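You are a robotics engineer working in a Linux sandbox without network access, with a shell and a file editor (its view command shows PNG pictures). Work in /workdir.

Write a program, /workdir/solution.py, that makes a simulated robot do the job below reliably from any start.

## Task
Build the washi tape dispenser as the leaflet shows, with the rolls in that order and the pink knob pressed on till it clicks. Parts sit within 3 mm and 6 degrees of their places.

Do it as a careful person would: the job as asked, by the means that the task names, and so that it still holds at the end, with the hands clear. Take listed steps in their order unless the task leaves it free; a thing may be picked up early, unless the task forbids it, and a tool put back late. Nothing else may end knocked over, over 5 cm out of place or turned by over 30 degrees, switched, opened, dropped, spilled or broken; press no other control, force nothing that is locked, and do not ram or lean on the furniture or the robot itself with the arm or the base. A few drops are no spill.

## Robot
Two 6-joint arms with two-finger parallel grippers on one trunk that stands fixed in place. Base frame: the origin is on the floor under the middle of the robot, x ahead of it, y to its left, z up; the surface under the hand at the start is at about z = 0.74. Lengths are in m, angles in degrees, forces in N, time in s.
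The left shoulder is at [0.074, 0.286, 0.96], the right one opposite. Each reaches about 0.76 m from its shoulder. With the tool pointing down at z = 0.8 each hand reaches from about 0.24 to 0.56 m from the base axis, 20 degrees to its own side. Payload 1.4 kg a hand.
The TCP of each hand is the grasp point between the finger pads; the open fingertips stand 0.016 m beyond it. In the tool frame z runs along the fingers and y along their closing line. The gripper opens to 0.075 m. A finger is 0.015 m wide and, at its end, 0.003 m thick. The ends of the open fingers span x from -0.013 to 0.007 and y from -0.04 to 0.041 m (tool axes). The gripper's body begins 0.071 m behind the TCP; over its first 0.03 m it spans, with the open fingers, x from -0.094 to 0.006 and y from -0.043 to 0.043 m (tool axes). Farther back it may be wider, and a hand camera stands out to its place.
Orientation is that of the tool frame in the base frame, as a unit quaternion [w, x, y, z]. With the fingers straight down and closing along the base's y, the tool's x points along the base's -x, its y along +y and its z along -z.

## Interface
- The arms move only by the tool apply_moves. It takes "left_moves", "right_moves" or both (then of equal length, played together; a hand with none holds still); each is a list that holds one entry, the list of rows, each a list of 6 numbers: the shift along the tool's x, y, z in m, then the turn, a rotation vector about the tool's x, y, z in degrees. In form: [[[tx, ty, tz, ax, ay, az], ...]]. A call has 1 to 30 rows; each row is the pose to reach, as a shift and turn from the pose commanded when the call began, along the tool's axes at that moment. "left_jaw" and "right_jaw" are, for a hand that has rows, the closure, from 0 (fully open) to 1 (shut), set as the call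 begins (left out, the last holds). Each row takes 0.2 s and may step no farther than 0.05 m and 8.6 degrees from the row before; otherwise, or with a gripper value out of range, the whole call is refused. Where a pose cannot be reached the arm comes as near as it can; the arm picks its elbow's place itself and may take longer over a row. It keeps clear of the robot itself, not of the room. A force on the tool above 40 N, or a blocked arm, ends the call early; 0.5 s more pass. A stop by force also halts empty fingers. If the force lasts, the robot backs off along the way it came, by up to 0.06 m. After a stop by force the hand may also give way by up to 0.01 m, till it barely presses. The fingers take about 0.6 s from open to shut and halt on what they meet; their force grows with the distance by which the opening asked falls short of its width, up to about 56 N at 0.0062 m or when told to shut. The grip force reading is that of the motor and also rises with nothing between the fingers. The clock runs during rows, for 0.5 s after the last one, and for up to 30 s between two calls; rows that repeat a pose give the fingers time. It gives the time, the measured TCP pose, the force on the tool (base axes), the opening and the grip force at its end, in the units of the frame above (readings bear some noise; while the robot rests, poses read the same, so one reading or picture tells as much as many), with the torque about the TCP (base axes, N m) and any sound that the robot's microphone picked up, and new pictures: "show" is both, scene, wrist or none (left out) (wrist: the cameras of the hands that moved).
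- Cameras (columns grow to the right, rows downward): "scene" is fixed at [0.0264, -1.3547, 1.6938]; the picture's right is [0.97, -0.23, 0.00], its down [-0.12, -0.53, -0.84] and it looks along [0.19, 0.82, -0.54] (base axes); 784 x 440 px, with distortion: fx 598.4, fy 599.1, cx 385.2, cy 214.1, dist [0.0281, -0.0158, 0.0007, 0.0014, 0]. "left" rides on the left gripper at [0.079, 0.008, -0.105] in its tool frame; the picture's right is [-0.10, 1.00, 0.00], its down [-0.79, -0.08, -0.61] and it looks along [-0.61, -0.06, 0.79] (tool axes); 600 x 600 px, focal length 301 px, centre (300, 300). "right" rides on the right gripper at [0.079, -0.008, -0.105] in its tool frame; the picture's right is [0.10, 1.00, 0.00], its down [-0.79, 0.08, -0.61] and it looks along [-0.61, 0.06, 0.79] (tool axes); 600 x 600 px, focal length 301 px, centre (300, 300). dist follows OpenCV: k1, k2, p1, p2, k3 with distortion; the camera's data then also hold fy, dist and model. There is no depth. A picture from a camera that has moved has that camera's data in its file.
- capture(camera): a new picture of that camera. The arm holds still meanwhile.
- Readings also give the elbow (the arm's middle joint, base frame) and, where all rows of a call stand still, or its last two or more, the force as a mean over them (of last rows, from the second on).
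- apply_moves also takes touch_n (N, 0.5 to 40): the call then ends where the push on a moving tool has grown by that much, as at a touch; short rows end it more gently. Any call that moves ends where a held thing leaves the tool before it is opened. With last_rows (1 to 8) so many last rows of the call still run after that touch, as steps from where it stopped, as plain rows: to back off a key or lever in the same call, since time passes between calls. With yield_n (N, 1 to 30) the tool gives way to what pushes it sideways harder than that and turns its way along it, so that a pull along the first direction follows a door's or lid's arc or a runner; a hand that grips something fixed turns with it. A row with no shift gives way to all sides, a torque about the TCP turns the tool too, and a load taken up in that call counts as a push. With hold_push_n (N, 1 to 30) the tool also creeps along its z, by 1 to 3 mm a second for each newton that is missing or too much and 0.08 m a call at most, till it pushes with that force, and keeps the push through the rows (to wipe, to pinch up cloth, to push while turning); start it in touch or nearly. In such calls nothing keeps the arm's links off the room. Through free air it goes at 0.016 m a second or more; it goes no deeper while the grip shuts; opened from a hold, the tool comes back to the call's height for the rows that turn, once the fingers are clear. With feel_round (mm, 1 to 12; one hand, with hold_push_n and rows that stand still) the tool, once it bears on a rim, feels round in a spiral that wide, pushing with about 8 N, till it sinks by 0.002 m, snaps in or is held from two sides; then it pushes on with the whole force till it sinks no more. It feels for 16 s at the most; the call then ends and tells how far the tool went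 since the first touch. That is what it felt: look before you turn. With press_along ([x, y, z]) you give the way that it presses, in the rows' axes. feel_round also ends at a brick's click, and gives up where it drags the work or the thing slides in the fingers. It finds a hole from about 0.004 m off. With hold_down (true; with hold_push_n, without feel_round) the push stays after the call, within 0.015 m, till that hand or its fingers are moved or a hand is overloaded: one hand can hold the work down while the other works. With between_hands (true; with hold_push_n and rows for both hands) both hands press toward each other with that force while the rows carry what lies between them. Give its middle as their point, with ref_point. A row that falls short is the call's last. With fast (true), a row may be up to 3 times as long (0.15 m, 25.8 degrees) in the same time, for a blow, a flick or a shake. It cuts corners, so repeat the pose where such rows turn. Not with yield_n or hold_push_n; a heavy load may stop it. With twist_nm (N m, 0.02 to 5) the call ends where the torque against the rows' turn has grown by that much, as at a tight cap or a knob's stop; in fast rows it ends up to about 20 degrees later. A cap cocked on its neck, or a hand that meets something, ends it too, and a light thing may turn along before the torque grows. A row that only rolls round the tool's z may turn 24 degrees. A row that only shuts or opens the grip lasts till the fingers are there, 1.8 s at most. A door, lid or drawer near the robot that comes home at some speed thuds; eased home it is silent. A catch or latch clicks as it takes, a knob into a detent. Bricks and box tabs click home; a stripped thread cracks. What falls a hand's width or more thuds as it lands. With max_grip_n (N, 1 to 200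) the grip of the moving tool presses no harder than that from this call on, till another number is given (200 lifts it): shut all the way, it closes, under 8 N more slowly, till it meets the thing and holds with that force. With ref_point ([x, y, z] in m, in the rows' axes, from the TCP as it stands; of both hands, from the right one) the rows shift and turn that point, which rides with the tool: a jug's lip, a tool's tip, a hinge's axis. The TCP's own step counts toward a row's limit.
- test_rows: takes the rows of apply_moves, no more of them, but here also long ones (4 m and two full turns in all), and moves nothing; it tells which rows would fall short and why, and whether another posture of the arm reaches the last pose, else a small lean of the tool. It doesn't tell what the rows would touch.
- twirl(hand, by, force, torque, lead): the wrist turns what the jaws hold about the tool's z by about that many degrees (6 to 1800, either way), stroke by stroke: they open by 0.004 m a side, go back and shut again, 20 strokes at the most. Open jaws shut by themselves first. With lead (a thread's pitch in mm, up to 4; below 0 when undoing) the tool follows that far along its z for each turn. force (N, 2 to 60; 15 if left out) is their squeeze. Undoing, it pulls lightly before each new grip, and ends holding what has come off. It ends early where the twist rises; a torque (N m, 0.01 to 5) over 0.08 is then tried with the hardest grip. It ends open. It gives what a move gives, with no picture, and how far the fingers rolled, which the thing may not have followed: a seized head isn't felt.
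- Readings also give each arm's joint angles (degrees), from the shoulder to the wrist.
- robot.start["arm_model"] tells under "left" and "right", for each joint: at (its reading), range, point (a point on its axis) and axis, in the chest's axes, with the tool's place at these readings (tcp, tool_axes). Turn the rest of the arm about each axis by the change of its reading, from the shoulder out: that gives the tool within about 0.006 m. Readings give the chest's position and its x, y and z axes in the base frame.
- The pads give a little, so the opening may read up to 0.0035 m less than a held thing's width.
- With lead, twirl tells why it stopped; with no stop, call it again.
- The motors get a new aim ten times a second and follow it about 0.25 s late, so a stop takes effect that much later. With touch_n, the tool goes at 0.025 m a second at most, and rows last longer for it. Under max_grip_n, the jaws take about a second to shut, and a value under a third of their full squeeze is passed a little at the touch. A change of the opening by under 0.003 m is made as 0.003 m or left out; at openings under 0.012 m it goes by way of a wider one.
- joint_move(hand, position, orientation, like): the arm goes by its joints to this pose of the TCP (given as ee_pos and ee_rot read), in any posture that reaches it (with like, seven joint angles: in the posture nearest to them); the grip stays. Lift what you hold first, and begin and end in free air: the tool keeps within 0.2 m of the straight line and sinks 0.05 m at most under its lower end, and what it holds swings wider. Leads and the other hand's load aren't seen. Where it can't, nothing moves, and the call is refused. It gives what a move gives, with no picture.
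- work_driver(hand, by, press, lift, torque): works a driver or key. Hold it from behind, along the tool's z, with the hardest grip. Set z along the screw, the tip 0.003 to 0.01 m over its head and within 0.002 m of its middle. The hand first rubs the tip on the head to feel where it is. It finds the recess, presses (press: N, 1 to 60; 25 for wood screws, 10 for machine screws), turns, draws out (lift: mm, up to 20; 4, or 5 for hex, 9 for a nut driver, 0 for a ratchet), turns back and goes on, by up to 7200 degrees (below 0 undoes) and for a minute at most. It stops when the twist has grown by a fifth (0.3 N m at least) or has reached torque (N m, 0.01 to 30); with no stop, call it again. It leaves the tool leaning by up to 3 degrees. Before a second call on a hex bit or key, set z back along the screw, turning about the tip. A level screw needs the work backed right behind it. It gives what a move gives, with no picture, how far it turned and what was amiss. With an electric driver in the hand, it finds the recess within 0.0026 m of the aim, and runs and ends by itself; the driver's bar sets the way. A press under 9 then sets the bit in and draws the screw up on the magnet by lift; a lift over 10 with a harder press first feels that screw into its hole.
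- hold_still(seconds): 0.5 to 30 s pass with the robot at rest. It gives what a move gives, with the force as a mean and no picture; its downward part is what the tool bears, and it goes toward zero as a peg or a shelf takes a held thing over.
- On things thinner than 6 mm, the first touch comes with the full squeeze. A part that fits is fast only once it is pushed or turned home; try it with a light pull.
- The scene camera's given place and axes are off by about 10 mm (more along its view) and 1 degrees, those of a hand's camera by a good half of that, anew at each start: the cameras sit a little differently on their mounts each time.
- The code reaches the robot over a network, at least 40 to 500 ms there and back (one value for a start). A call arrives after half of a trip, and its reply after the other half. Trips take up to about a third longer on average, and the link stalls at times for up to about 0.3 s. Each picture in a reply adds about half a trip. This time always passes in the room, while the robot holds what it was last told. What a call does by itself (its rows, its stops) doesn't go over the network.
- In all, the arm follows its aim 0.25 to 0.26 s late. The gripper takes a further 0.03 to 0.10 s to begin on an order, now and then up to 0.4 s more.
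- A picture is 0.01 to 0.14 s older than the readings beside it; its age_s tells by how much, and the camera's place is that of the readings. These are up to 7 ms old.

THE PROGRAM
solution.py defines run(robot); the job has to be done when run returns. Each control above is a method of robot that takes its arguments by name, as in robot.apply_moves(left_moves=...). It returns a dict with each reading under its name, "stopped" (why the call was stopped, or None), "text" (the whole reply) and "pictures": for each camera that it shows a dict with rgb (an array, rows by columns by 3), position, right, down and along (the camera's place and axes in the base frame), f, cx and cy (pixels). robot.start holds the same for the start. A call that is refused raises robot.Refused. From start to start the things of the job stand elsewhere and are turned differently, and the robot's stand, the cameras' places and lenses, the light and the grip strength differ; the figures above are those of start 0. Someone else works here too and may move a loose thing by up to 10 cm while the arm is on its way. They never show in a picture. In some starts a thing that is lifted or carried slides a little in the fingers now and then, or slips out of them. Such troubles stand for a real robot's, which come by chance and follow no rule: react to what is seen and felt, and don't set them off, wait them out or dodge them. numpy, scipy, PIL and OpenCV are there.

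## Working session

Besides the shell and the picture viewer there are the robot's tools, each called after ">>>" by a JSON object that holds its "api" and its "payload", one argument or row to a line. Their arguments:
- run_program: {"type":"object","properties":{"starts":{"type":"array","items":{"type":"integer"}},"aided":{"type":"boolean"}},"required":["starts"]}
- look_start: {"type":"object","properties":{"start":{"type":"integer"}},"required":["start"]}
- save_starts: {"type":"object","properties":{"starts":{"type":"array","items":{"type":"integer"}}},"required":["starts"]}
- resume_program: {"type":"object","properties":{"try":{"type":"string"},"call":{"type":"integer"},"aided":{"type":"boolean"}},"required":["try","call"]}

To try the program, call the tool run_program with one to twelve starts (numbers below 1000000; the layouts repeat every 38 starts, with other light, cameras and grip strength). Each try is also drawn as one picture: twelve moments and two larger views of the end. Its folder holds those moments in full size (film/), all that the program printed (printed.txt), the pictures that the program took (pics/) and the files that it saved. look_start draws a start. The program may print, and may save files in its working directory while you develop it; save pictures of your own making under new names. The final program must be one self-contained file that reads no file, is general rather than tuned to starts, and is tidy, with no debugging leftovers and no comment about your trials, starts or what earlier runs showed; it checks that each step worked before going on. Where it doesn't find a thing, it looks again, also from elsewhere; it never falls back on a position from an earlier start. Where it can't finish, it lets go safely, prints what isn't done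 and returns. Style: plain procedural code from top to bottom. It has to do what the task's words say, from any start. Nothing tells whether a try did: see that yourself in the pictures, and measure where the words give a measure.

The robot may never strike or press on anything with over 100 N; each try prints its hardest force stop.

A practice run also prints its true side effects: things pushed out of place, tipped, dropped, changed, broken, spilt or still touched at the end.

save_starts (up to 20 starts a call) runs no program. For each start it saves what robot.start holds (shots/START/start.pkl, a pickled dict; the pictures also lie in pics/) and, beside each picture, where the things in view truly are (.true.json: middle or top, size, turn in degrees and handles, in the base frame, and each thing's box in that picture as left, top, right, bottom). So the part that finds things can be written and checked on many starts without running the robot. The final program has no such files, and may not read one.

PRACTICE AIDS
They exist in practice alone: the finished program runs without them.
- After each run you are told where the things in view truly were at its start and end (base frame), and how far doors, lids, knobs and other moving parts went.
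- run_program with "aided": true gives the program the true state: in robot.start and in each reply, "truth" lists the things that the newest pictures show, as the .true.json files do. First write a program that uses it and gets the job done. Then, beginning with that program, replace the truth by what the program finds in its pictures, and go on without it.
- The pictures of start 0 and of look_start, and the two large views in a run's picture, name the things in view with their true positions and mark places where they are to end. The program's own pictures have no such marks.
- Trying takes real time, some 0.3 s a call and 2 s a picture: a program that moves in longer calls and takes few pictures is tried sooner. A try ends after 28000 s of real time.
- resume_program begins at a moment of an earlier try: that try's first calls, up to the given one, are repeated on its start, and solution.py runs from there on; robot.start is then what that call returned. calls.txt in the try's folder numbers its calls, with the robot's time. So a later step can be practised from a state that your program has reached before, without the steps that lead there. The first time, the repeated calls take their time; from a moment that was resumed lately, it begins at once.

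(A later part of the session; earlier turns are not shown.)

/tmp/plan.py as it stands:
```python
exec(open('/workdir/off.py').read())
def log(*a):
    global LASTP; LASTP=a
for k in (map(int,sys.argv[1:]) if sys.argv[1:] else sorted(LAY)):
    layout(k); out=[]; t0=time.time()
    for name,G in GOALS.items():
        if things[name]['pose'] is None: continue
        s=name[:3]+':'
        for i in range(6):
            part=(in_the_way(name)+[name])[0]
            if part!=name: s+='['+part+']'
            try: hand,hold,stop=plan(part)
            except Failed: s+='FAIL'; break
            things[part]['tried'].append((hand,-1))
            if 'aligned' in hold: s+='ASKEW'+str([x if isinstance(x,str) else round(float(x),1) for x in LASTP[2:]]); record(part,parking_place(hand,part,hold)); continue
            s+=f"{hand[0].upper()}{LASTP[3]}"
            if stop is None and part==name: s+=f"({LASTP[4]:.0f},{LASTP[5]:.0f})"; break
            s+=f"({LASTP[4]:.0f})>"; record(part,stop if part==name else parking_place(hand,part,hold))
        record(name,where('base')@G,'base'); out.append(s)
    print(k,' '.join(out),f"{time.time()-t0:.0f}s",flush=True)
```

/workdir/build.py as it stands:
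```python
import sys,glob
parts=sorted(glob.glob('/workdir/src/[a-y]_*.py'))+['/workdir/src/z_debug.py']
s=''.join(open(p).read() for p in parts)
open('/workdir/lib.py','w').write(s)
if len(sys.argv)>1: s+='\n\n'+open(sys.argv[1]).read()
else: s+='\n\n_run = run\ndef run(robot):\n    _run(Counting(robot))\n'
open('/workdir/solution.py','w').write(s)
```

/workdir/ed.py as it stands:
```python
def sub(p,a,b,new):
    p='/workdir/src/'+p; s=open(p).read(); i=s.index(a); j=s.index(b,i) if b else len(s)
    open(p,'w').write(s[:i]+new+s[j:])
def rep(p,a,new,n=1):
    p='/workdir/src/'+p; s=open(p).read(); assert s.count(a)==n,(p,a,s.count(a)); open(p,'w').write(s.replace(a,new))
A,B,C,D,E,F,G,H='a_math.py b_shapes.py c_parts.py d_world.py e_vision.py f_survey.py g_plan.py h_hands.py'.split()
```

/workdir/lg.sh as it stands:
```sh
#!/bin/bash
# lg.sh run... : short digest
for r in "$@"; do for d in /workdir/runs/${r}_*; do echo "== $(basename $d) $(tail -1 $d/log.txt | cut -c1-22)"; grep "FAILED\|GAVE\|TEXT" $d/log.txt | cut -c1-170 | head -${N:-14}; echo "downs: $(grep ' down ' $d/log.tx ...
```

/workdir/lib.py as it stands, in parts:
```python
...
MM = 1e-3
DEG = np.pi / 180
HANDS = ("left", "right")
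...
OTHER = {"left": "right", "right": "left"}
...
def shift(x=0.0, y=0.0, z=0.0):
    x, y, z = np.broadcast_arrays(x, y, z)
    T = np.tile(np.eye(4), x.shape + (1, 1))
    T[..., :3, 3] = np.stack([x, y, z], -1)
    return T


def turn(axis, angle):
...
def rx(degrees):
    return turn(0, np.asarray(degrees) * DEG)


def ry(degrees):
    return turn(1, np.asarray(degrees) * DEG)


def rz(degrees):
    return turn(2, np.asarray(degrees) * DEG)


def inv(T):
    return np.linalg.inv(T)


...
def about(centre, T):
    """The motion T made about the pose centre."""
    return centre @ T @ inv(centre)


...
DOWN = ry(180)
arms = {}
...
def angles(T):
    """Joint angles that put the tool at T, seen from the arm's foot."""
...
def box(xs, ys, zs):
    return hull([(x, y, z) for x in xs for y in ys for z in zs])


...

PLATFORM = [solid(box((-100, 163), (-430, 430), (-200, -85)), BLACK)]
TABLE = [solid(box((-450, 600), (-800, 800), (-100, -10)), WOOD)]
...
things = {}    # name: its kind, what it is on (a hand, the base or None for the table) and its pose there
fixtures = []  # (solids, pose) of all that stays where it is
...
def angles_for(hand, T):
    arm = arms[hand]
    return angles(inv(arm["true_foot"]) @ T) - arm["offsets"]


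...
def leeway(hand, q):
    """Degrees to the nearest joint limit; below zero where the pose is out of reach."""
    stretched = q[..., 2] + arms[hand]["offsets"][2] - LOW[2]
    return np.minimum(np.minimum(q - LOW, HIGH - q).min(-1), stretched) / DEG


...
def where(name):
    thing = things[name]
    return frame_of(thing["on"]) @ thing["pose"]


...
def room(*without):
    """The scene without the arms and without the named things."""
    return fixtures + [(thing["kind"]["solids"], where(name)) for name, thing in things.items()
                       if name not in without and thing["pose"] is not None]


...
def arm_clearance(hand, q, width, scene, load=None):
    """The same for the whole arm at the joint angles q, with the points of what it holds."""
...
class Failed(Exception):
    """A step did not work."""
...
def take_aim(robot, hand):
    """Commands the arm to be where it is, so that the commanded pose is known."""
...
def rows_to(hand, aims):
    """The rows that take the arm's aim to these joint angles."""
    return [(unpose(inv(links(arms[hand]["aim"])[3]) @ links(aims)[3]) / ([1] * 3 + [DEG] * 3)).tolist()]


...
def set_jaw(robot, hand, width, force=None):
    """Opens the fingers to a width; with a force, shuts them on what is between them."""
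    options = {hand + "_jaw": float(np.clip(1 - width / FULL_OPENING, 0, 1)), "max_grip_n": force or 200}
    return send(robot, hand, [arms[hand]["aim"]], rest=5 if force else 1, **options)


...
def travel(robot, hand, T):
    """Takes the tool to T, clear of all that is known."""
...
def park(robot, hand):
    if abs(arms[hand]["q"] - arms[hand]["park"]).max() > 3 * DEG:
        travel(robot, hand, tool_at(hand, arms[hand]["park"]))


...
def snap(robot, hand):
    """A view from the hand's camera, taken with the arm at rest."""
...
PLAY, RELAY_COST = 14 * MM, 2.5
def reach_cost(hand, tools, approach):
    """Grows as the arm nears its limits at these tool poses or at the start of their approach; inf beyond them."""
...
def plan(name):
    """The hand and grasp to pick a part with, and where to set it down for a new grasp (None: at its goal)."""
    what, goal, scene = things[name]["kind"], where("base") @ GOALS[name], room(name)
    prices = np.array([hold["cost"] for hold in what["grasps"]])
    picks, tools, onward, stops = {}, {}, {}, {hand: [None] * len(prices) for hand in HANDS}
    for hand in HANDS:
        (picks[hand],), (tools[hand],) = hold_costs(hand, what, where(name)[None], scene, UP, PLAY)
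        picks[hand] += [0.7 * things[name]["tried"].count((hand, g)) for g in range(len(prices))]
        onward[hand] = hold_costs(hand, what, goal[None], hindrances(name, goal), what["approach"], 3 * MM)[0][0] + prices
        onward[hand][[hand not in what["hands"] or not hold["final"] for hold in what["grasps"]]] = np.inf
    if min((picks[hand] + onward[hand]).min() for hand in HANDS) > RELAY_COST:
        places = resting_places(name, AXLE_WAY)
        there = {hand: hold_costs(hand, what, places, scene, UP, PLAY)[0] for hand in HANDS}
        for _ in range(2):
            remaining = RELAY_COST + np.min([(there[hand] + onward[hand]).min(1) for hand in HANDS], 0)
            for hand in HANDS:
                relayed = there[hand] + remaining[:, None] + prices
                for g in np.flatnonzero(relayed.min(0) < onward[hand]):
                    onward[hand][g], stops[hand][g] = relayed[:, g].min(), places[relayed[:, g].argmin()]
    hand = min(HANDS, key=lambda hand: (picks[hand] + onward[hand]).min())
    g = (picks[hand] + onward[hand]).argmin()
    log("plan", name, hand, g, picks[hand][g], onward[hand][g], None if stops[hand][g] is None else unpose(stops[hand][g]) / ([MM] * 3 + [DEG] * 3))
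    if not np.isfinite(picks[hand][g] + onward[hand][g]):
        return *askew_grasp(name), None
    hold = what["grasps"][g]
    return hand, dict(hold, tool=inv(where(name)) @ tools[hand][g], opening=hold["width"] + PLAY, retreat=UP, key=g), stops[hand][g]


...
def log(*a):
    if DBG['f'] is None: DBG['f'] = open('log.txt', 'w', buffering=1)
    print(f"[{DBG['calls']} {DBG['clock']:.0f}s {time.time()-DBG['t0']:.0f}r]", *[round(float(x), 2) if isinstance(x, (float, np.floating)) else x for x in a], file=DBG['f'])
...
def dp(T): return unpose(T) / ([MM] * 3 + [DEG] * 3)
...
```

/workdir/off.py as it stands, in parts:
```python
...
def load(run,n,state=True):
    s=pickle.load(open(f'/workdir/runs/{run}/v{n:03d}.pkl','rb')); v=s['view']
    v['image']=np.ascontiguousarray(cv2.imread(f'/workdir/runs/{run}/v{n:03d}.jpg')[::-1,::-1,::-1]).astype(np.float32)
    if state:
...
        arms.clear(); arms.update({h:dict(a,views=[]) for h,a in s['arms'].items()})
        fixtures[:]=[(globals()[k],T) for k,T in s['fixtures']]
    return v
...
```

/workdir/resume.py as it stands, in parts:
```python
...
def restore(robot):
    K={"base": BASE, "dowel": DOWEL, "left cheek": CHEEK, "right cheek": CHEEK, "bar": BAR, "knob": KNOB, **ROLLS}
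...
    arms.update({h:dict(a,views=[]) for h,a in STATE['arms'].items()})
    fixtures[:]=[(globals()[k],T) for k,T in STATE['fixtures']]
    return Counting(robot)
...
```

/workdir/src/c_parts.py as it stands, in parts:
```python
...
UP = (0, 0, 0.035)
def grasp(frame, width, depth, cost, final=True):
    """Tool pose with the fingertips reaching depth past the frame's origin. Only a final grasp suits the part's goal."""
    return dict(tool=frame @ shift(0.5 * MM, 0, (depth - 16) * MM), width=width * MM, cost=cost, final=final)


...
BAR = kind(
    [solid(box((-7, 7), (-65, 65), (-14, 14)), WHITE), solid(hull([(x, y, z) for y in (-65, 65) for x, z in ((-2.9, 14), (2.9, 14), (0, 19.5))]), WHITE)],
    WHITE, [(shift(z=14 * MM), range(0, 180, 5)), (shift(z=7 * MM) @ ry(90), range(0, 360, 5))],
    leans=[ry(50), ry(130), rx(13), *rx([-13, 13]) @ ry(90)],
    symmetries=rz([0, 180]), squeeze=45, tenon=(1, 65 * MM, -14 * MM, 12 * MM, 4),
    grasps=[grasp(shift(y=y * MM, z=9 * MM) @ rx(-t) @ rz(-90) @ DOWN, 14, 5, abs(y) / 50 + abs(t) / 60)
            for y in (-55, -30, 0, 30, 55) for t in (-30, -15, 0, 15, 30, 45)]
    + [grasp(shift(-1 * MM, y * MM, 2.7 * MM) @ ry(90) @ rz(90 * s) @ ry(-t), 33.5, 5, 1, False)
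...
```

```bash
cd /workdir && cat off.py && python3 - <<'E'
exec(open('/workdir/ed.py').read())
rep(C,"for t in (-30, -15, 0, 15, 30, 45)]","for t in (-30, -15, 0, 15, 30, 45, 50, 55)]")
rep(B,"box((-100, 163), (-430, 430)","box((-100, 158), (-430, 430)")
E
python3 build.py && python3 /tmp/plan.py 0 29 23
```

```text
import os,sys
exec(open('/workdir/lib.py').read())
FITS=[]
def log(*a):
    if VERB: print(*[round(float(x),2) if isinstance(x,(float,np.floating)) else x for x in a])
VERB=False
def log_fit(view,T,points,good): FITS.append((view,pixels(view,carry(inv(view['camera'])@T,points)),good))
KINDS={"base": BASE, "dowel": DOWEL, "left cheek": CHEEK, "right cheek": CHEEK, "bar": BAR, "knob": KNOB, **ROLLS}
def load(run,n,state=True):
    s=pickle.load(open(f'/workdir/runs/{run}/v{n:03d}.pkl','rb')); v=s['view']
    v['image']=np.ascontiguousarray(cv2.imread(f'/workdir/runs/{run}/v{n:03d}.jpg')[::-1,::-1,::-1]).astype(np.float32)
    if state:
        things.clear(); things.update({k:dict(dict(on=None,tried=[])|t,kind=KINDS[k]) for k,t in s['things'].items()})
        arms.clear(); arms.update({h:dict(a,views=[]) for h,a in s['arms'].items()})
        fixtures[:]=[(globals()[k],T) for k,T in s['fixtures']]
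    return v
def pic(view,sc=1,crop=None,fits=True,im=None):
    im=view['image'] if im is None else im
    im=(255*(im[::-1,::-1,::-1].clip(0,255)/255.)**0.75).astype(np.uint8); im=cv2.resize(im,None,fx=sc,fy=sc,interpolation=cv2.INTER_CUBIC if sc>1 else cv2.INTER_AREA)
    for v,uv,good in FITS if fits else []:
        if v is view:
            for u,g in zip(uv,good): cv2.circle(im,tuple(((599.5-u)*sc*16-8).astype(int).tolist()),12 if sc>1 else 6,(0,255,0) if g else (0,0,255),-1,cv2.LINE_AA,4)
    if crop: x0,y0,x1,y1=[int(c*sc) for c in crop]; im=im[y0:y1,x0:x1]
    return im
def sheet(ims,cols):
    H=max(i.shape[0] for i in ims); W=max(i.shape[1] for i in ims)
    ims=[cv2.copyMakeBorder(i,0,H-i.shape[0],0,W-i.shape[1],0) for i in ims]
    while len(ims)%cols: ims.append(0*ims[0])
    cv2.imwrite('/workdir/v/m.jpg',np.vstack([np.hstack(ims[i:i+cols]) for i in range(0,len(ims),cols)]),[1,90])

LAY=pickle.load(open('/workdir/layouts.pkl','rb'))
def layout(k):
    load('010_start0',19)
    for a in arms.values(): a.update(true_foot=a['foot'],offsets=np.zeros(6),q=a['park'],width=0.075)
    L=LAY[k]; get=lambda n:[t for t in L if t['name']==n]
    d=get('dowel')[0]['centre']; B=shift(d[0]+.163,d[1],BOARD_TOP); del fixtures[2:]
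    for t in things.values(): t.update(on=None,pose=None)
    place_base(B); fixtures[3:]=[(LEAFLET_ROOM,B@shift(0.16,0,-.006))]
    things['dowel']['pose']=B@shift(-.163,0,.021); fixtures.append((DOWEL_RESTS,where('dowel')))
    for h in HANDS: things[h+' cheek']['pose']=B@shift(-.136,.17*SIDE[h],.033); fixtures.append((CHEEK_HOLDER,where(h+' cheek')))
    def tilt(t): return ry(-t['tilt'])
    for n,t in zip(ROLLS,get('patterned roll')): things[n]['pose']=shift(*t['centre'])@tilt(t)@rx(-90)
    for t in get('end knob'): things['knob']['pose']=shift(*t['centre'][:2],t['centre'][2]+.001)@tilt(t)@rx(-90)
    for t in get('tear bar'): things['bar']['pose']=shift(*t['centre'][:2],t['centre'][2]-.002*(t['tilt']<10))@rz(t['yaw']+90)@ry(t['tilt'])
0 lef:L1(0,1) rig:R1(0,1) red:R0(1)>L9(0,1) ora:L5(0)>R7(1)>R9(0,0) yel:R7(1)>R9(0,0) gre:L0(1)>R9(0,0) blu:R7(1)>R9(0,0) pur:R7(1)>R9(0,1) dow:L1(0,2) kno:R0(2)>R7(0,2) bar:L18(0,1) 17s
29 lef:[bar]ASKEW['left', 3.2, 28.0, 0.0, 0.0, 6.6, 14.0]L6(0,1) rig:R5(0,0) red:R0(1)>L9(0,3) ora:L7(0)>L9(0,0) yel:R0(1)>R9(0,0) gre:L7(1)>L9(0)>R9(0,0) blu:L7(0)>L9(0)>R9(0,0) pur:L0(2)>R9(0,3) dow:L2(0,2) kno:R7(0,2) bar:L39(0,5) 19s
23 lef:[green]ASKEW['left', 4.4, 8.0, 0.0, 3.0, 0.1, 45.0]L4(0,0) rig:L6(0,1) red:R0(2)>L9(0,3) ora:L0(1)>L9(0,0) yel:R0(2)>L9(0,0) gre:L0(1)>L9(0,0) blu:R0(1)>L9(0,0) pur:L7(1)>L0(1)>L9(0,3) dow:L1(0,3) kno:R7(0,2) bar:L38(0,5) 18s
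```

```bash
cd /workdir && python3 - <<'E'
exec(open('/workdir/ed.py').read())
rep(G,"""    if min((picks[hand] + onward[hand]).min() for hand in HANDS) > RELAY_COST:
""","""    if all(np.isinf(onward[hand]).all() for hand in HANDS):
        raise Failed(f"the place of the {name} is out of reach")
    if min((picks[hand] + onward[hand]).min() for hand in HANDS) > RELAY_COST:
""")
E
python3 build.py
```

```text
(no output)
```

>>> {"api": "run_program", "payload": {
  "starts": [2,4,6,29]
}}

```text
start 2: the program ran to its end; ended at 1029 s after 499 calls; force stops 0; side effects: none; picture: runs/031_start2/film.png
truly, at the start (base frame, m): dispenser cheek middle [0.34, 0.25, 0.773], turned -90.0 degrees; dispenser cheek middle [0.34, -0.09, 0.773], turned -90.0 degrees; patterned roll middle [0.561, -0.058, 0.753], turned 104.0 degrees; patterned roll middle [0.257, 0.302, 0.752], turned -168.0 degrees; patterned roll middle [0.43, -0.076, 0.753], turned 86.0 degrees; patterned roll middle [0.463, 0.445, 0.753], turned 80.0 degrees; patterned roll middle [0.577, 0.204, 0.753], turned 180.0 degrees; patterned roll middle [0.541, 0.404, 0.753], turned 176.0 degrees; dowel middle [0.313, 0.081, 0.767], turned 0.0 degrees; tear bar middle [0.375, 0.08, 0.762], turned -90.0 degrees; end knob middle [0.57, -0.213, 0.755], turned 129.0 degrees; taping board middle [0.43, 0.08, 0.751], turned -90.0 degrees; dispenser base middle [0.476, 0.08, 0.76], turned -90.0 degrees
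truly, at the end (base frame, m): dispenser cheek middle [0.491, 0.007, 0.777], turned -90.0 degrees; dispenser cheek middle [0.491, 0.152, 0.777], turned -90.0 degrees; patterned roll middle [0.49, 0.132, 0.784], turned 179.0 degrees; patterned roll middle [0.491, 0.111, 0.784], turned 179.0 degrees; patterned roll middle [0.49, 0.09, 0.784], turned -1.0 degrees; patterned roll middle [0.491, 0.069, 0.784], turned -1.0 degrees; patterned roll middle [0.491, 0.048, 0.784], turned -2.0 degrees; patterned roll middle [0.49, 0.027, 0.784], turned -180.0 degrees; dowel middle [0.492, 0.083, 0.784], turned -180.0 degrees; tear bar middle [0.444, 0.08, 0.766], turned -90.0 degrees; end knob middle [0.492, -0.009, 0.783], turned 0.0 degrees

start 4: the program ran to its end; ended at 849 s after 443 calls; force stops 0; side effects: none; picture: runs/031_start4/film.png
truly, at the start (base frame, m): dispenser cheek middle [0.44, 0.1, 0.773], turned -90.0 degrees; dispenser cheek middle [0.44, -0.24, 0.773], turned -90.0 degrees; patterned roll middle [0.516, -0.343, 0.753], turned -116.0 degrees; patterned roll middle [0.408, 0.255, 0.753], turned -117.0 degrees; patterned roll middle [0.634, -0.395, 0.753], turned 175.0 degrees; patterned roll middle [0.636, 0.288, 0.753], turned -84.0 degrees; patterned roll middle [0.674, -0.057, 0.753], turned 143.0 degrees; patterned roll middle [0.37, 0.134, 0.753], turned -157.0 degrees; dowel middle [0.413, -0.069, 0.767], turned 0.0 degrees; tear bar middle [0.373, -0.319, 0.762], turned 51.0 degrees; end knob middle [0.366, -0.083, 0.755], turned -178.0 degrees
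truly, at the end (base frame, m): dispenser cheek middle [0.591, 0.003, 0.777], turned -90.0 degrees; dispenser cheek middle [0.591, -0.143, 0.777], turned -90.0 degrees; patterned roll middle [0.59, -0.017, 0.785], turned 178.0 degrees; patterned roll middle [0.591, -0.039, 0.784], turned -2.0 degrees; patterned roll middle [0.589, -0.059, 0.784], turned -179.0 degrees; patterned roll middle [0.589, -0.08, 0.784], turned -1.0 degrees; patterned roll middle [0.591, -0.101, 0.785], turned 179.0 degrees; patterned roll middle [0.59, -0.122, 0.785], turned -180.0 degrees; dowel middle [0.591, -0.067, 0.784], turned 0.0 degrees; tear bar middle [0.543, -0.07, 0.766], turned 90.0 degrees; end knob middle [0.592, -0.158, 0.783], turned 0.0 degrees

start 6: the program ran to its end; ended at 752 s after 382 calls; force stops 0; side effects: none; picture: runs/031_start6/film.png
truly, at the start (base frame, m): dispenser cheek middle [0.29, 0.15, 0.773], turned -90.0 degrees; dispenser cheek middle [0.29, -0.19, 0.773], turned -90.0 degrees; patterned roll middle [0.463, -0.35, 0.753], turned -159.0 degrees; patterned roll middle [0.496, 0.136, 0.753], turned -124.0 degrees; patterned roll middle [0.354, -0.262, 0.753], turned -111.0 degrees; patterned roll middle [0.502, 0.322, 0.753], turned -45.0 degrees; patterned roll middle [0.523, -0.154, 0.753], turned -111.0 degrees; patterned roll middle [0.241, 0.214, 0.753], turned -170.0 degrees; dowel middle [0.263, -0.019, 0.767], turned 0.0 degrees; tear bar middle [0.192, 0.006, 0.747], turned -91.0 degrees; end knob middle [0.235, -0.181, 0.755], turned -90.0 degrees; taping board middle [0.38, -0.02, 0.751], turned -90.0 degrees; dispenser base middle [0.426, -0.02, 0.76], turned -90.0 degrees
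truly, at the end (base frame, m): dispenser cheek middle [0.441, 0.052, 0.777], turned -90.0 degrees; dispenser cheek middle [0.441, -0.093, 0.777], turned -90.0 degrees; patterned roll middle [0.44, 0.032, 0.784], turned -1.0 degrees; patterned roll middle [0.439, 0.011, 0.784], turned -1.0 degrees; patterned roll middle [0.441, -0.01, 0.784], turned -2.0 degrees; patterned roll middle [0.439, -0.031, 0.784], turned 0.0 degrees; patterned roll middle [0.44, -0.052, 0.784], turned 179.0 degrees; patterned roll middle [0.441, -0.073, 0.784], turned 0.0 degrees; dowel middle [0.441, -0.017, 0.783], turned 0.0 degrees; tear bar middle [0.192, 0.006, 0.747], turned -91.0 degrees; end knob middle [0.44, -0.109, 0.783], turned 0.0 degrees
Stopped, as the bar is out of reach. Not in place: bar

start 29: the program ran to its end; ended at 833 s after 436 calls; force stops 0; side effects: none; picture: runs/031_start29/film.png
truly, at the start (base frame, m): dispenser cheek middle [0.49, 0.15, 0.773], turned -90.0 degrees; dispenser cheek middle [0.49, -0.19, 0.773], turned -90.0 degrees; patterned roll middle [0.412, -0.317, 0.753], turned 129.0 degrees; patterned roll middle [0.466, 0.27, 0.753], turned 161.0 degrees; patterned roll middle [0.564, -0.228, 0.753], turned -139.0 degrees; patterned roll middle [0.735, 0.254, 0.753], turned -8.0 degrees; patterned roll middle [0.525, 0.075, 0.753], turned -116.0 degrees; patterned roll middle [0.616, 0.283, 0.753], turned 131.0 degrees; dowel middle [0.463, -0.019, 0.767], turned 0.0 degrees; tear bar middle [0.737, 0.083, 0.762], turned -71.0 degrees; end knob middle [0.547, -0.374, 0.755], turned 162.0 degrees
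truly, at the end (base frame, m): dispenser cheek middle [0.641, 0.052, 0.777], turned -90.0 degrees; dispenser cheek middle [0.641, -0.093, 0.777], turned -90.0 degrees; patterned roll middle [0.641, 0.032, 0.785], turned -2.0 degrees; patterned roll middle [0.64, 0.012, 0.785], turned 180.0 degrees; patterned roll middle [0.641, -0.009, 0.784], turned 179.0 degrees; patterned roll middle [0.641, -0.03, 0.785], turned 0.0 degrees; patterned roll middle [0.641, -0.052, 0.784], turned 179.0 degrees; patterned roll middle [0.64, -0.073, 0.784], turned -179.0 degrees; dowel middle [0.641, -0.016, 0.784], turned 1.0 degrees; tear bar middle [0.594, -0.02, 0.766], turned 90.0 degrees; end knob middle [0.642, -0.107, 0.783], turned -179.0 degrees
```

```bash
cd /workdir && ./lg.sh 031; grep -n "bar" runs/031_start6/log.txt | cut -c1-200 | head -40; ls runs/031_start6 | grep -v '^v[0-9]' | head -30
```

```text
== 031_start2 [494 1022s 843r] STATE
[78 159s 120r] FAILED the right cheek is not where it was
[231 499s 378r] FAILED the green is not where it was
[259 561s 420r] FAILED the green is not where it was
[301 641s 480r] FAILED the blue is not where it was
[358 762s 565r] FAILED the purple is not where it was
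[471 981s 807r] TEXT left ['heard: snap']
[471 981s 807r] TEXT right ['heard: snap']
downs: lef lef rig red ora yel gre blu pur pur pur bar  pecks 1 dowel 8
== 031_start29 [431 826s 681r] STATE 
[109 212s 153r] FAILED the red is not where it was
[359 694s 554r] TEXT left ['heard: snap']
[359 694s 554r] TEXT right ['heard: snap']
downs: lef rig red ora yel gre blu pur bar bar bar bar  pecks 1 dowel 9
== 031_start4 [438 841s 664r] STATE 
[155 309s 223r] FAILED out of reach
[195 394s 276r] FAILED the green is not where it was
[352 681s 504r] FAILED the knob has moved
[359 693s 511r] FAILED the knob has moved
[390 752s 574r] TEXT left ['heard: snap']
[390 752s 574r] TEXT right ['heard: snap']
downs: lef rig red ora yel gre blu pur bar bar bar bar  pecks 1 dowel 12
== 031_start6 [378 681s 633r] GAVE U
[338 663s 552r] TEXT left ['heard: snap']
[338 663s 552r] TEXT right ['heard: snap']
[344 672s 564r] FAILED the bar is out of reach
[350 681s 571r] FAILED the bar is out of reach
[352 681s 576r] FAILED the bar is out of reach
[354 681s 580r] FAILED the bar is out of reach
[356 681s 584r] FAILED the bar is out of reach
[358 681s 588r] FAILED the bar is out of reach
[360 681s 593r] FAILED the bar is out of reach
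[362 681s 597r] FAILED the bar is out of reach
[364 681s 601r] FAILED the bar is out of reach
[366 681s 605r] FAILED the bar is out of reach
[368 681s 610r] FAILED the bar is out of reach
[370 681s 614r] FAILED the bar is out of reach
downs: lef rig rig red ora yel gre blu blu pur  pecks 1 dowel 8
Stopped, as the bar is out of reach. Not in place: bar
78:[44 81s 68r] measure bar 0.21 1.0 1.0 [ 0.35 -0.22  0.13] [-1.55  2.8  -0.01]
79:[44 81s 68r] measure bar 0.2 1.0 1.0 [-4.84 -4.32 -0.02] [ 0.8  -1.45 -4.98]
80:[44 81s 68r] measure bar 0.18 1.0 0.99 [-0.04 -0.42  1.95] [-0.29  1.06 -0.01]
81:[44 81s 68r] measure bar 0.28 0.99 0.76 [ 0.1  -0.01 -7.16] [-1.82 -0.14 -0.02]
82:[44 81s 68r] measure bar 0.37 0.99 0.84 [-2.72  2.14 -0.09] [ 3.29 -0.44  3.19]
83:[44 81s 68r] measure bar 0.45 1.0 0.99 [-0.08 -0.34 -4.49] [ 5.42  2.99 -0.01]
84:[44 81s 68r] measure bar 0.48 1.0 1.0 [ 4.04 -5.9   2.53] [ 2.2  -2.99 -0.09]
85:[44 81s 68r] measure bar 0.0 0.0 0.0 [ 0.  0. -0.] [0. 0. 0.]
86:[44 81s 71r] measure bar 0.97 1.0 1.0 [-0.81 -1.72 -1.38] [-1.8  0.9  0.6]
87:[44 81s 71r] spot bar [181.98   3.96 747.6 ]
396:[344 672s 564r] plan bar left 0 inf 5.09 [295. 255. 760.   0.   0.   0.]
397:[344 672s 564r] FAILED the bar is out of reach
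398:[350 681s 571r] plan bar left 0 inf 5.09 [295. 255. 760.   0.   0.   0.]
399:[350 681s 571r] FAILED the bar is out of reach
400:[352 681s 575r] plan bar left 0 inf 5.09 [295. 255. 760.   0.   0.   0.]
401:[352 681s 576r] FAILED the bar is out of reach
402:[354 681s 579r] plan bar left 0 inf 5.09 [295. 255. 760.   0.   0.   0.]
403:[354 681s 580r] FAILED the bar is out of reach
404:[356 681s 583r] plan bar left 0 inf 5.09 [295. 255. 760.   0.   0.   0.]
405:[356 681s 584r] FAILED the bar is out of reach
406:[358 681s 588r] plan bar left 0 inf 5.09 [295. 255. 760.   0.   0.   0.]
407:[358 681s 588r] FAILED the bar is out of reach
408:[360 681s 592r] plan bar left 0 inf 5.09 [295. 255. 760.   0.   0.   0.]
409:[360 681s 593r] FAILED the bar is out of reach
410:[362 681s 597r] plan bar left 0 inf 5.09 [295. 255. 760.   0.   0.   0.]
411:[362 681s 597r] FAILED the bar is out of reach
412:[364 681s 601r] plan bar left 0 inf 5.09 [295. 255. 760.   0.   0.   0.]
413:[364 681s 601r] FAILED the bar is out of reach
414:[366 681s 605r] plan bar left 0 inf 5.09 [295. 255. 760.   0.   0.   0.]
415:[366 681s 605r] FAILED the bar is out of reach
416:[368 681s 609r] plan bar left 0 inf 5.09 [295. 255. 760.   0.   0.   0.]
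417:[368 681s 610r] FAILED the bar is out of reach
418:[370 681s 614r] plan bar left 0 inf 5.09 [295. 255. 760.   0.   0.   0.]
419:[370 681s 614r] FAILED the bar is out of reach
420:[372 681s 619r] plan bar left 0 inf 5.09 [295. 255. 760.   0.   0.   0.]
421:[372 681s 620r] FAILED the bar is out of reach
422:[374 681s 623r] plan bar left 0 inf 5.09 [295. 255. 760.   0.   0.   0.]
423:[374 681s 624r] FAILED the bar is out of reach
424:[376 681s 628r] plan bar left 0 inf 5.09 [295. 255. 760.   0.   0.   0.]
425:[376 681s 629r] FAILED the bar is out of reach
calls.txt
film
film.png
log.txt
moves.txt
pics
printed.txt
solution.py
state044.pkl
state061.pkl
state086.pkl
state116.pkl
state146.pkl
state180.pkl
state210.pkl
state247.pkl
state278.pkl
state308.pkl
state344.pkl
```

```bash
cd /workdir && cat resume.py show.py; grep -n "calibrated\|mount\|leaflet" runs/031_start6/log.txt | tail -5; ls exp; python3 - <<'E'
import pickle,numpy as np
np.set_printoptions(precision=3,suppress=True)
for k,b in ((2,(476,80)),(4,(576,-70)),(6,(426,-20)),(29,(626,-20))):
    import glob
    s=pickle.load(open(sorted(glob.glob(f'runs/031_start{k}/state*.pkl'))[0],'rb'))
    print(k,s['things']['base']['pose'][:3,3]*1000-[*b,746])
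    for h,a in s['arms'].items(): print('  ',h,(a['true_foot']-a['foot'])[:3,3]*1000,np.degrees(a['offsets']))
E
```

```text
# resume.py run statefile exp : builds solution.py with an embedded state
import sys,pickle,subprocess,base64
run,st,exp=sys.argv[1:4]
subprocess.run(['python3','build.py',exp])
s=pickle.load(open(f'runs/{run}/{st}.pkl','rb')); s.pop('view',None)
open('solution.py','a').write('''

STATE=pickle.loads(__import__('base64').b64decode(%r))
def restore(robot):
    K={"base": BASE, "dowel": DOWEL, "left cheek": CHEEK, "right cheek": CHEEK, "bar": BAR, "knob": KNOB, **ROLLS}
    things.update({k:dict(dict(tried=[])|t,kind=K[k]) for k,t in STATE['things'].items()})
    arms.update({h:dict(a,views=[]) for h,a in STATE['arms'].items()})
    fixtures[:]=[(globals()[k],T) for k,T in STATE['fixtures']]
    return Counting(robot)
''' % base64.b64encode(pickle.dumps(s)))
print('calls',s.get('calls'))
import sys,pickle,cv2,numpy as np,os
# show.py run cols scale n[:x0,y0,x1,y1] ...
run,cols,sc=sys.argv[1],int(sys.argv[2]),float(sys.argv[3]); ims=[]
for a in sys.argv[4:]:
    n,*c=a.split(':'); raw=n.endswith('r'); n=int(n.rstrip('r')); im=cv2.imread(f'runs/{run}/v{n:03d}.jpg'); im=(255*(im/255.)**0.75).astype(np.uint8)
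    im=cv2.resize(im,None,fx=sc,fy=sc,interpolation=cv2.INTER_CUBIC if sc>1 else cv2.INTER_AREA)
    if os.path.exists(f'runs/{run}/v{n:03d}.fit') and not raw:
        f=open(f'runs/{run}/v{n:03d}.fit','rb')
        while True:
            try: uv,good=pickle.load(f)
            except EOFError: break
            for u,g in zip(uv,good): cv2.circle(im,tuple(((599.5-u)*sc*16-8).astype(int).tolist()),12 if sc>1 else 6,(0,255,0) if g else (0,0,255),-1,cv2.LINE_AA,4)
    if c:
        x0,y0,x1,y1=[int(int(v)*sc) for v in c[0].split(',')]; im=im[y0:y1,x0:x1].copy()
    cv2.putText(im,str(n),(4,18),0,0.6,(255,255,0),2); ims.append(im)
H=max(i.shape[0] for i in ims); W=max(i.shape[1] for i in ims)
ims=[cv2.copyMakeBorder(i,0,H-i.shape[0],0,W-i.shape[1],0) for i in ims]
while len(ims)%cols: ims.append(0*ims[0])
cv2.imwrite('v/m.jpg',np.vstack([np.hstack(ims[i:i+cols]) for i in range(0,len(ims),cols)]),[1,90])
44:[36 66s 39r] calibrated 0.49 [421.11 -25.66 746.  ]
47:[38 70s 41r] calibrated 0.49 [421.28 -25.46 746.  ]
48:[38 70s 41r] mount right 1.0 [ -5.95  -4.22 -19.58  -0.14   0.16   0.42]
49:[38 70s 42r] calibrated 0.52 [421.76 -24.82 746.  ]
53:[44 81s 49r] leaflet [195.  60.  -6.   0.   0.   4.]
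a.py
closeup.py
feel.py
first.py
nudge.py
plat.py
rep.py
seat.py
survey.py
sweep.py
2 [-14.945  -3.071   0.   ]
   left [-0.051  0.863 -0.291] [ 0.315  0.054  0.831  2.909 -0.719  3.566]
   right [ 0.05  -0.864 -1.528] [-0.385  0.743 -0.22   4.145  0.574  6.96 ]
4 [ 1.457 -6.94   0.   ]
   left [-1.451 -1.891  2.868] [-0.393  0.326 -0.922 -0.285  0.171 -0.193]
   right [1.447 1.886 3.099] [-1.253  0.25   0.018  1.006  0.636  2.751]
6 [-4.245 -4.825  0.   ]
   left [-1.115 -0.758  2.016] [-0.551  0.229  0.251  0.072  0.689  1.874]
   right [1.111 0.753 0.484] [-0.677  0.052  0.095  2.022 -0.457  2.572]
29 [-0.934 -8.795  0.   ]
   left [-1.466 -1.749  6.508] [-0.778  0.446  0.094 -1.298  0.575 -0.98 ]
   right [1.463 1.741 2.458] [-0.866  0.186 -0.292  2.539 -1.324 -0.523]
```

View /workdir/runs/031_start6/film.png

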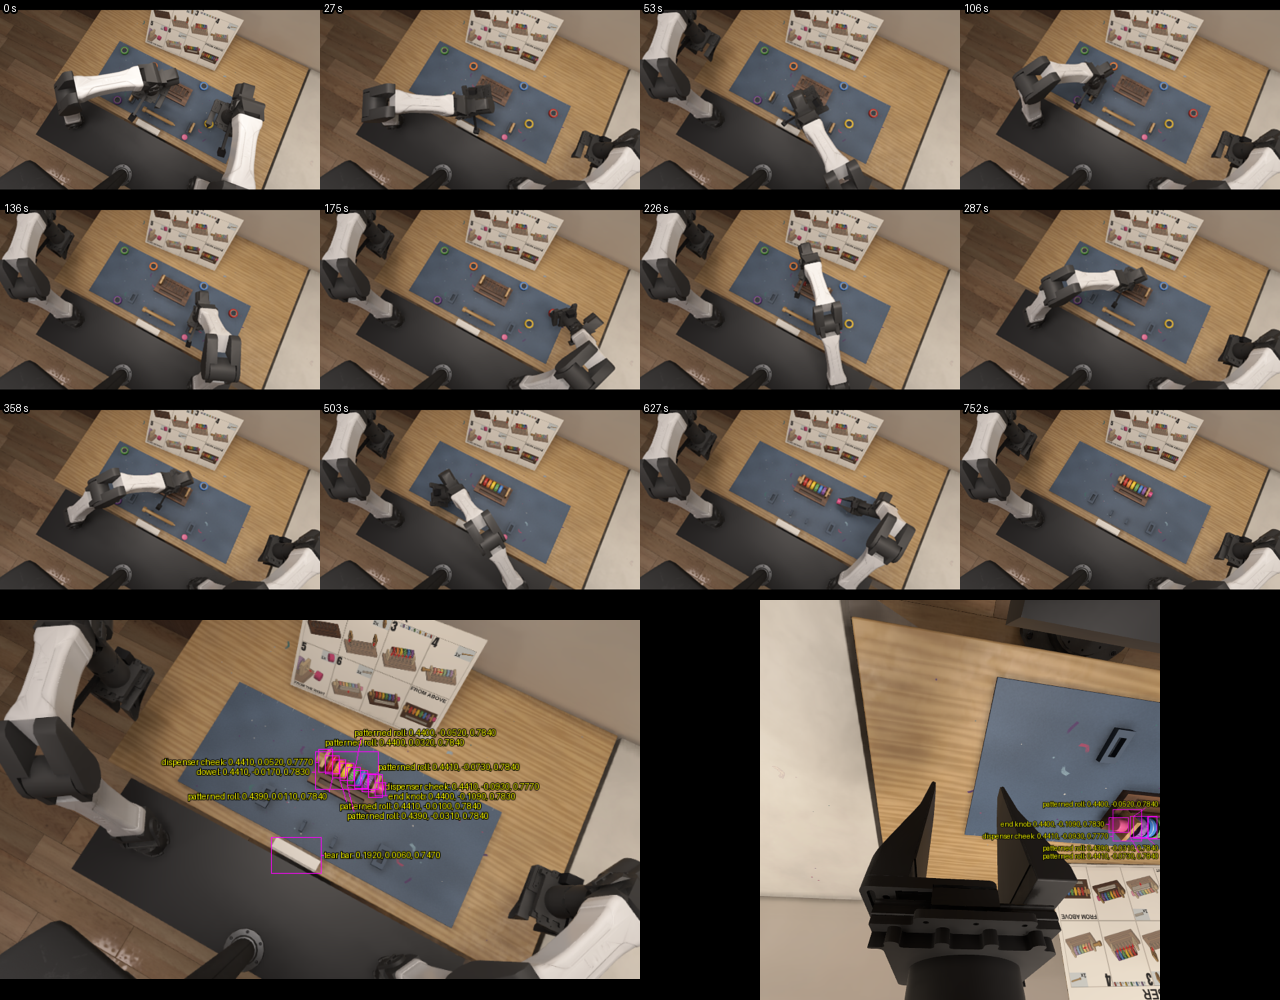

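```bash
cd /workdir && cat exp/plat.py; ls runs | tail -8; cat runs/030_*/log.txt | cut -c1-250 | head -40; python3 show.py 031_start6 3 0.7 14r 15r 16r 7r 8r 9r
```

```text
def run(robot):
    robot=restore(robot)
    for hand in HANDS: take_aim(robot,hand)
    hand='right'
    park(robot,'left')
    set_jaw(robot,hand,0.045)
    hold=BAR['grasps'][43]
    T0=where('bar')@hold['tool']
    log(dp(T0), dp(inv(arms[hand]['foot'])@arms[hand]['true_foot']), arms[hand]['offsets']/DEG)
    travel(robot,hand,shift(0.08,0,0.06)@T0)
    snap(robot,hand)
    for lean in (0,8,14,20,26):
        c=shift(*where('bar')[:3,3])
        T=c@ry(lean)@inv(c)@T0
        way=angles_for(hand,np.array([shift(x*MM,0,0.004)@T for x in (60,50,40,35,30,25,20,15,10,5,0,-5,-10)]))
        r=robot.test_rows(**{hand+'_moves':rows_to(hand,way)})
        log(lean,(arms[hand]['foot']@links(way[10])[3])[:3,3]/MM,r['text'][:600])
    for x,y in ((0.27,0.0),(0.29,-0.1)):
        travel(robot,hand,shift(x,y,0.85)@rz(90)@DOWN); snap(robot,hand)
    robot.capture(camera='scene')
028_start5
028_start6
029_start3
030_start6
031_start2
031_start29
031_start4
031_start6
[3 84s 35r] [ 185.3    43.79  759.   -125.35  128.34   -2.69] [ 1.11  0.75 -0.09 -0.34 -0.06 -0.01] [-0.67  0.07 -0.    2.09 -0.44  2.58]
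[6 89s 38r] VIEW 0 right
[7 89s 38r] 0 [179.21  54.71 763.83] right hand would fall short: row 5, 6, 7, 8, 9, 10, 11, 12, 13 (row 5: the arm would meet the robot's body; short by 0.004 m and 0.0 degrees; no clear posture reaches the last pose from here)
[8 89s 38r] 8 [181.28  54.59 763.3 ] right hand would fall short: row 7, 8, 9, 10, 11, 12, 13 (row 7: the arm would meet the robot's body; short by 0.005 m and 0.0 degrees; no clear posture reaches the last pose from here)
[9 89s 38r] 14 [182.75  54.43 762.67] right hand would fall short: row 9, 10, 11, 12, 13 (row 9: the arm would meet the robot's body; short by 0.007 m and 0.0 degrees; no clear posture reaches the last pose from here)
[10 89s 39r] 20 [184.13  54.2  761.85] right hand would fall short: row 10, 11, 12, 13 (row 10: the arm would meet the robot's body; short by 0.004 m and 0.0 degrees; no clear posture reaches the last pose from here)
[11 89s 39r] 26 [185.39  53.91 760.86] right hand would fall short: row 12, 13 (row 12: the arm would meet the robot's body; short by 0.007 m and 0.0 degrees; no clear posture reaches the last pose from here; it does with the tool turned by [1.0, 30.
[13 92s 40r] VIEW 1 right
[15 94s 42r] VIEW 2 right
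```

View /workdir/v/m.jpg

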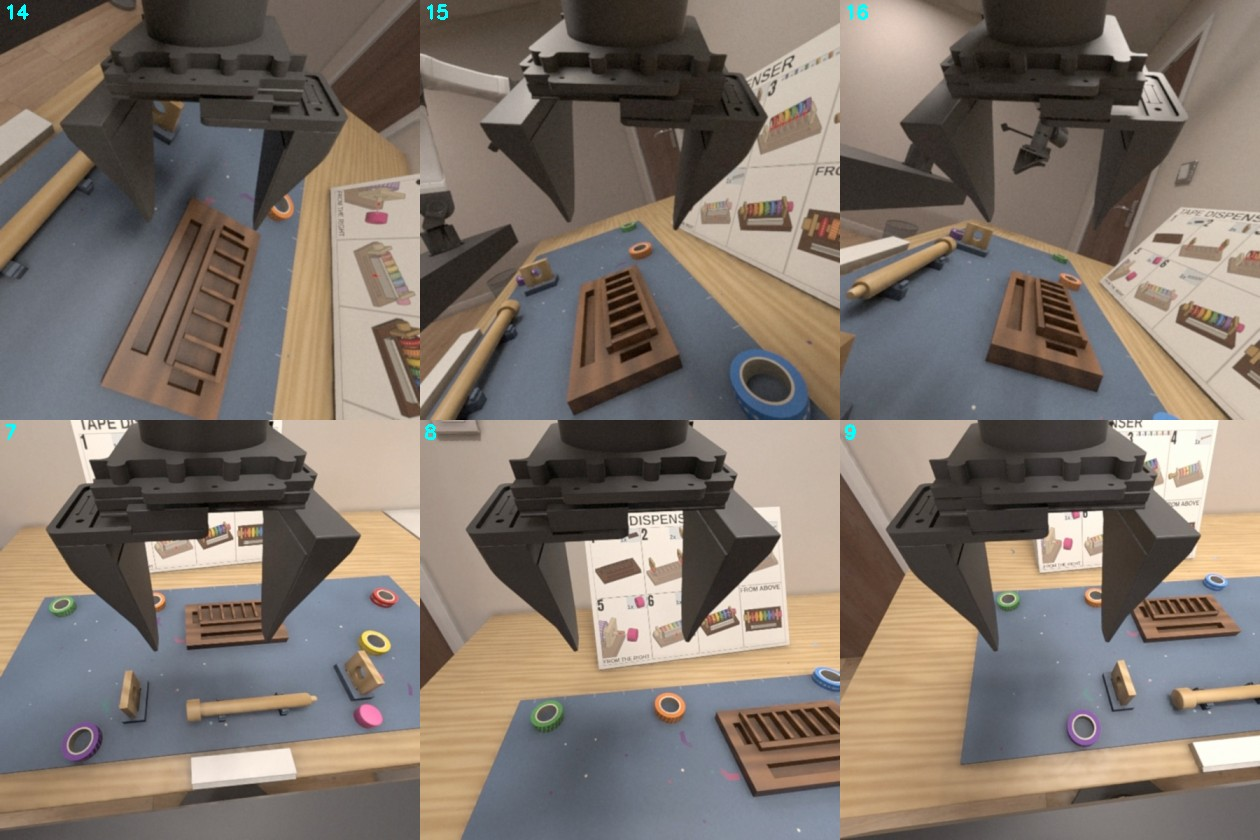

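```bash
cd /workdir && ls runs/031_start6/v*.pkl | tail -1; cat > /tmp/t1.py <<'E'
exec(open('/workdir/off.py').read())
import glob
n=int(sorted(glob.glob('runs/031_start6/v*.pkl'))[-1][-7:-4]); load('031_start6',n)
for a in arms.values(): a['q']=a['park']
name='bar'; T=where(name); print(dp(T)); scene=room(name)
holds=[grasp(shift(-1 * MM, y * MM, 2.7 * MM) @ ry(90) @ rz(90 * s) @ ry(-t), 33.5, 5, 1, False)|dict(k=(y,s,t)) for y in (-50,-40,0, 40,50) for s in (1, -1) for t in (-40,-20, 0, 20, 30,40,50)]
for skew in (0,15,25,35,45):
  for lean in (0,8,15):
    best=[]
    for hold in holds:
        plain = T @ BAR["symmetries"] @ hold["tool"]
        plain = plain[(plain[:, 2, 2] < -0.3) & (abs(plain[:, 2, 1]) < 0.7)]
        if not len(plain): continue
        tips = shift(*(plain @ shift(z=0.012))[:, :3, 3].T) @ turn(2, np.arctan2(-plain[:, 0, 1], plain[:, 1, 1]))
        width = hold["width"] / np.cos(skew * DEG) + 0.012 * np.tan((lean + skew) * DEG)
        for up in (0,3,6):
          for s in (1,-1):
           for u in (1,-1):
            tools=about(tips, shift(z=up*MM) @ rz(s * skew)@ rx(u * lean) ) @ plain
            for hand in HANDS:
                c=reach_cost(hand,tools,UP)
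                if np.isfinite(c[0]):
                    q=angles_for(hand,tools)
                    g0=arm_clearance(hand,q,width+9*MM,scene[:1])[0]; g1=arm_clearance(hand,q,width+9*MM,scene[1:])[0]
                    if g1>-3*MM: best.append((round(g0/MM,1),round(g1/MM,1),hand,hold['k'],up,round(c[0],1)))
    print(skew,lean,[tuple(float(x) if isinstance(x,np.floating) else x for x in b) for b in sorted(best,reverse=True)[:2]])
E
python3 /tmp/t1.py
```

```text
runs/031_start6/v093.pkl
[181.98   3.96 747.6    0.44  88.27  -1.72]
0 0 [(-26.7, 5.3, 'right', (50, -1, -20), 6, 1.1), (-26.7, 5.3, 'right', (50, -1, -20), 6, 1.1)]
0 8 [(-16.4, 2.3, 'left', (50, 1, 20), 6, 0.1), (-16.4, 2.3, 'left', (50, 1, 20), 6, 0.1)]
0 15 [(-7.1, 1.2, 'right', (50, -1, 0), 6, 0.1), (-7.1, 1.2, 'right', (50, -1, 0), 6, 0.1)]
15 0 [(-20.3, 5.4, 'right', (50, -1, -20), 6, 1.5), (-20.3, 5.4, 'right', (50, -1, -20), 6, 1.5)]
15 8 [(-11.2, 1.8, 'right', (50, -1, -20), 6, 1.7), (-11.2, -1.2, 'right', (50, -1, -20), 3, 1.6)]
15 15 [(-2.9, 0.1, 'right', (0, -1, 50), 6, 0.2), (-2.9, -2.9, 'right', (0, -1, 50), 3, 0.2)]
25 0 [(-15.6, 5.5, 'right', (50, -1, -20), 6, 1.6), (-15.6, 5.5, 'right', (50, -1, -20), 6, 1.6)]
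25 8 [(-7.2, 1.5, 'right', (50, -1, -20), 6, 1.3), (-7.2, -1.5, 'right', (50, -1, -20), 3, 1.3)]
25 15 [(-1.7, -2.2, 'right', (50, -1, -20), 6, 1.3), (-1.7, -2.2, 'left', (50, -1, -20), 6, 0.6)]
35 0 [(-10.2, 5.6, 'right', (50, -1, -20), 6, 1.4), (-10.2, 5.6, 'right', (50, -1, -20), 6, 1.4)]
35 8 [(-3.7, 1.1, 'right', (50, -1, -20), 6, 0.9), (-3.7, 1.1, 'left', (50, -1, -20), 6, 0.3)]
35 15 [(-3.9, -2.9, 'right', (40, 1, -20), 6, 2.3), (-3.9, -2.9, 'left', (40, 1, -20), 6, 0.2)]
45 0 [(-6.6, 7.0, 'right', (-40, -1, -20), 6, 0.2), (-6.6, 7.0, 'right', (-40, -1, -20), 6, 0.2)]
45 8 [(-1.6, 0.5, 'right', (50, -1, -20), 6, 0.6), (-1.6, 0.5, 'left', (50, -1, -20), 6, 0.2)]
45 15 [(-3.5, -2.9, 'right', (40, 1, -20), 3, 0.7), (-3.5, -2.9, 'left', (40, 1, -20), 3, 0.1)]
```

```bash
cd /workdir && cat > exp/plat.py <<'E'
import re
def run(robot):
    robot=restore(robot); things['base']['seen']=True
    for hand in HANDS: take_aim(robot,hand)
    for hand in HANDS:
        park(robot,OTHER[hand])
        travel(robot,hand,shift(0.3,0.0,0.86)@DOWN)
        for w in (0.075,0.04):
            set_jaw(robot,hand,w)
            for s in (1,-1):
                for t in (-45,-20,0,20,40,55):
                    xs=np.arange(240,164,-3)
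                    T=shift(xs*MM,0.0,0.762)@rz(90*s)@ry(-t)@DOWN
                    way=angles(inv(arms[hand]['foot'])@T)
                    if leeway(hand,way).min()<0: continue
                    r=robot.test_rows(**{hand+'_moves':rows_to(hand,way)})
                    m=re.search(r'\(row (\d+): ([^;]*); short by ([0-9.]+)',r['text'])
                    g=arm_clearance(hand,angles_for(hand,T),w,fixtures[:1])
                    log(hand,w,s,t,'model',xs[np.argmax(g<0)],(xs[int(m[1])-1],m[2],m[3]) if m else r['text'][:100])
    travel(robot,'right',shift(0.33,-0.12,0.83)@rz(90)@ry(-45)@DOWN); snap(robot,'right')
    travel(robot,'right',shift(0.26,-0.1,0.83)@rz(90)@ry(-30)@DOWN); snap(robot,'right')
    travel(robot,'right',shift(0.25,0,0.81)@rz(90)@DOWN); snap(robot,'right')
E
python3 resume.py 031_start6 state344 exp/plat.py
```

```text
calls None
```

>>> {"api": "resume_program", "payload": {
  "try": "031_start6",
  "call": 344
}}

```text
start 6: the program ran to its end; ended at 705 s after 36 calls; force stops 0; side effects: none; picture: runs/032_start6/film.png
truly, at the start (base frame, m): dispenser cheek middle [0.29, 0.15, 0.773], turned -90.0 degrees; dispenser cheek middle [0.29, -0.19, 0.773], turned -90.0 degrees; patterned roll middle [0.463, -0.35, 0.753], turned -159.0 degrees; patterned roll middle [0.496, 0.136, 0.753], turned -124.0 degrees; patterned roll middle [0.354, -0.262, 0.753], turned -111.0 degrees; patterned roll middle [0.502, 0.322, 0.753], turned -45.0 degrees; patterned roll middle [0.523, -0.154, 0.753], turned -111.0 degrees; patterned roll middle [0.241, 0.214, 0.753], turned -170.0 degrees; dowel middle [0.263, -0.019, 0.767], turned 0.0 degrees; tear bar middle [0.192, 0.006, 0.747], turned -91.0 degrees;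 end knob middle [0.235, -0.181, 0.755], turned -90.0 degrees; taping board middle [0.38, -0.02, 0.751], turned -90.0 degrees; dispenser base middle [0.426, -0.02, 0.76], turned -90.0 degrees
truly, at the end (base frame, m): dispenser cheek middle [0.441, 0.052, 0.777], turned -90.0 degrees; dispenser cheek middle [0.441, -0.093, 0.777], turned -90.0 degrees; patterned roll middle [0.44, 0.032, 0.784], turned -1.0 degrees; patterned roll middle [0.439, 0.011, 0.784], turned -1.0 degrees; patterned roll middle [0.441, -0.01, 0.784], turned -2.0 degrees; patterned roll middle [0.439, -0.031, 0.784], turned 0.0 degrees; patterned roll middle [0.44, -0.052, 0.784], turned 179.0 degrees; patterned roll middle [0.441, -0.073, 0.784], turned 0.0 degrees; dowel middle [0.441, -0.017, 0.783], turned 0.0 degrees; tear bar middle [0.192, 0.006, 0.747], turned -91.0 degrees; end knob middle [0.44, -0.109, 0.783], turned 0.0 degrees; taping board middle [0.38, -0.02, 0.751], turned -90.0 degrees; dispenser base middle [0.426, -0.02, 0.76], turned -90.0 degrees
```

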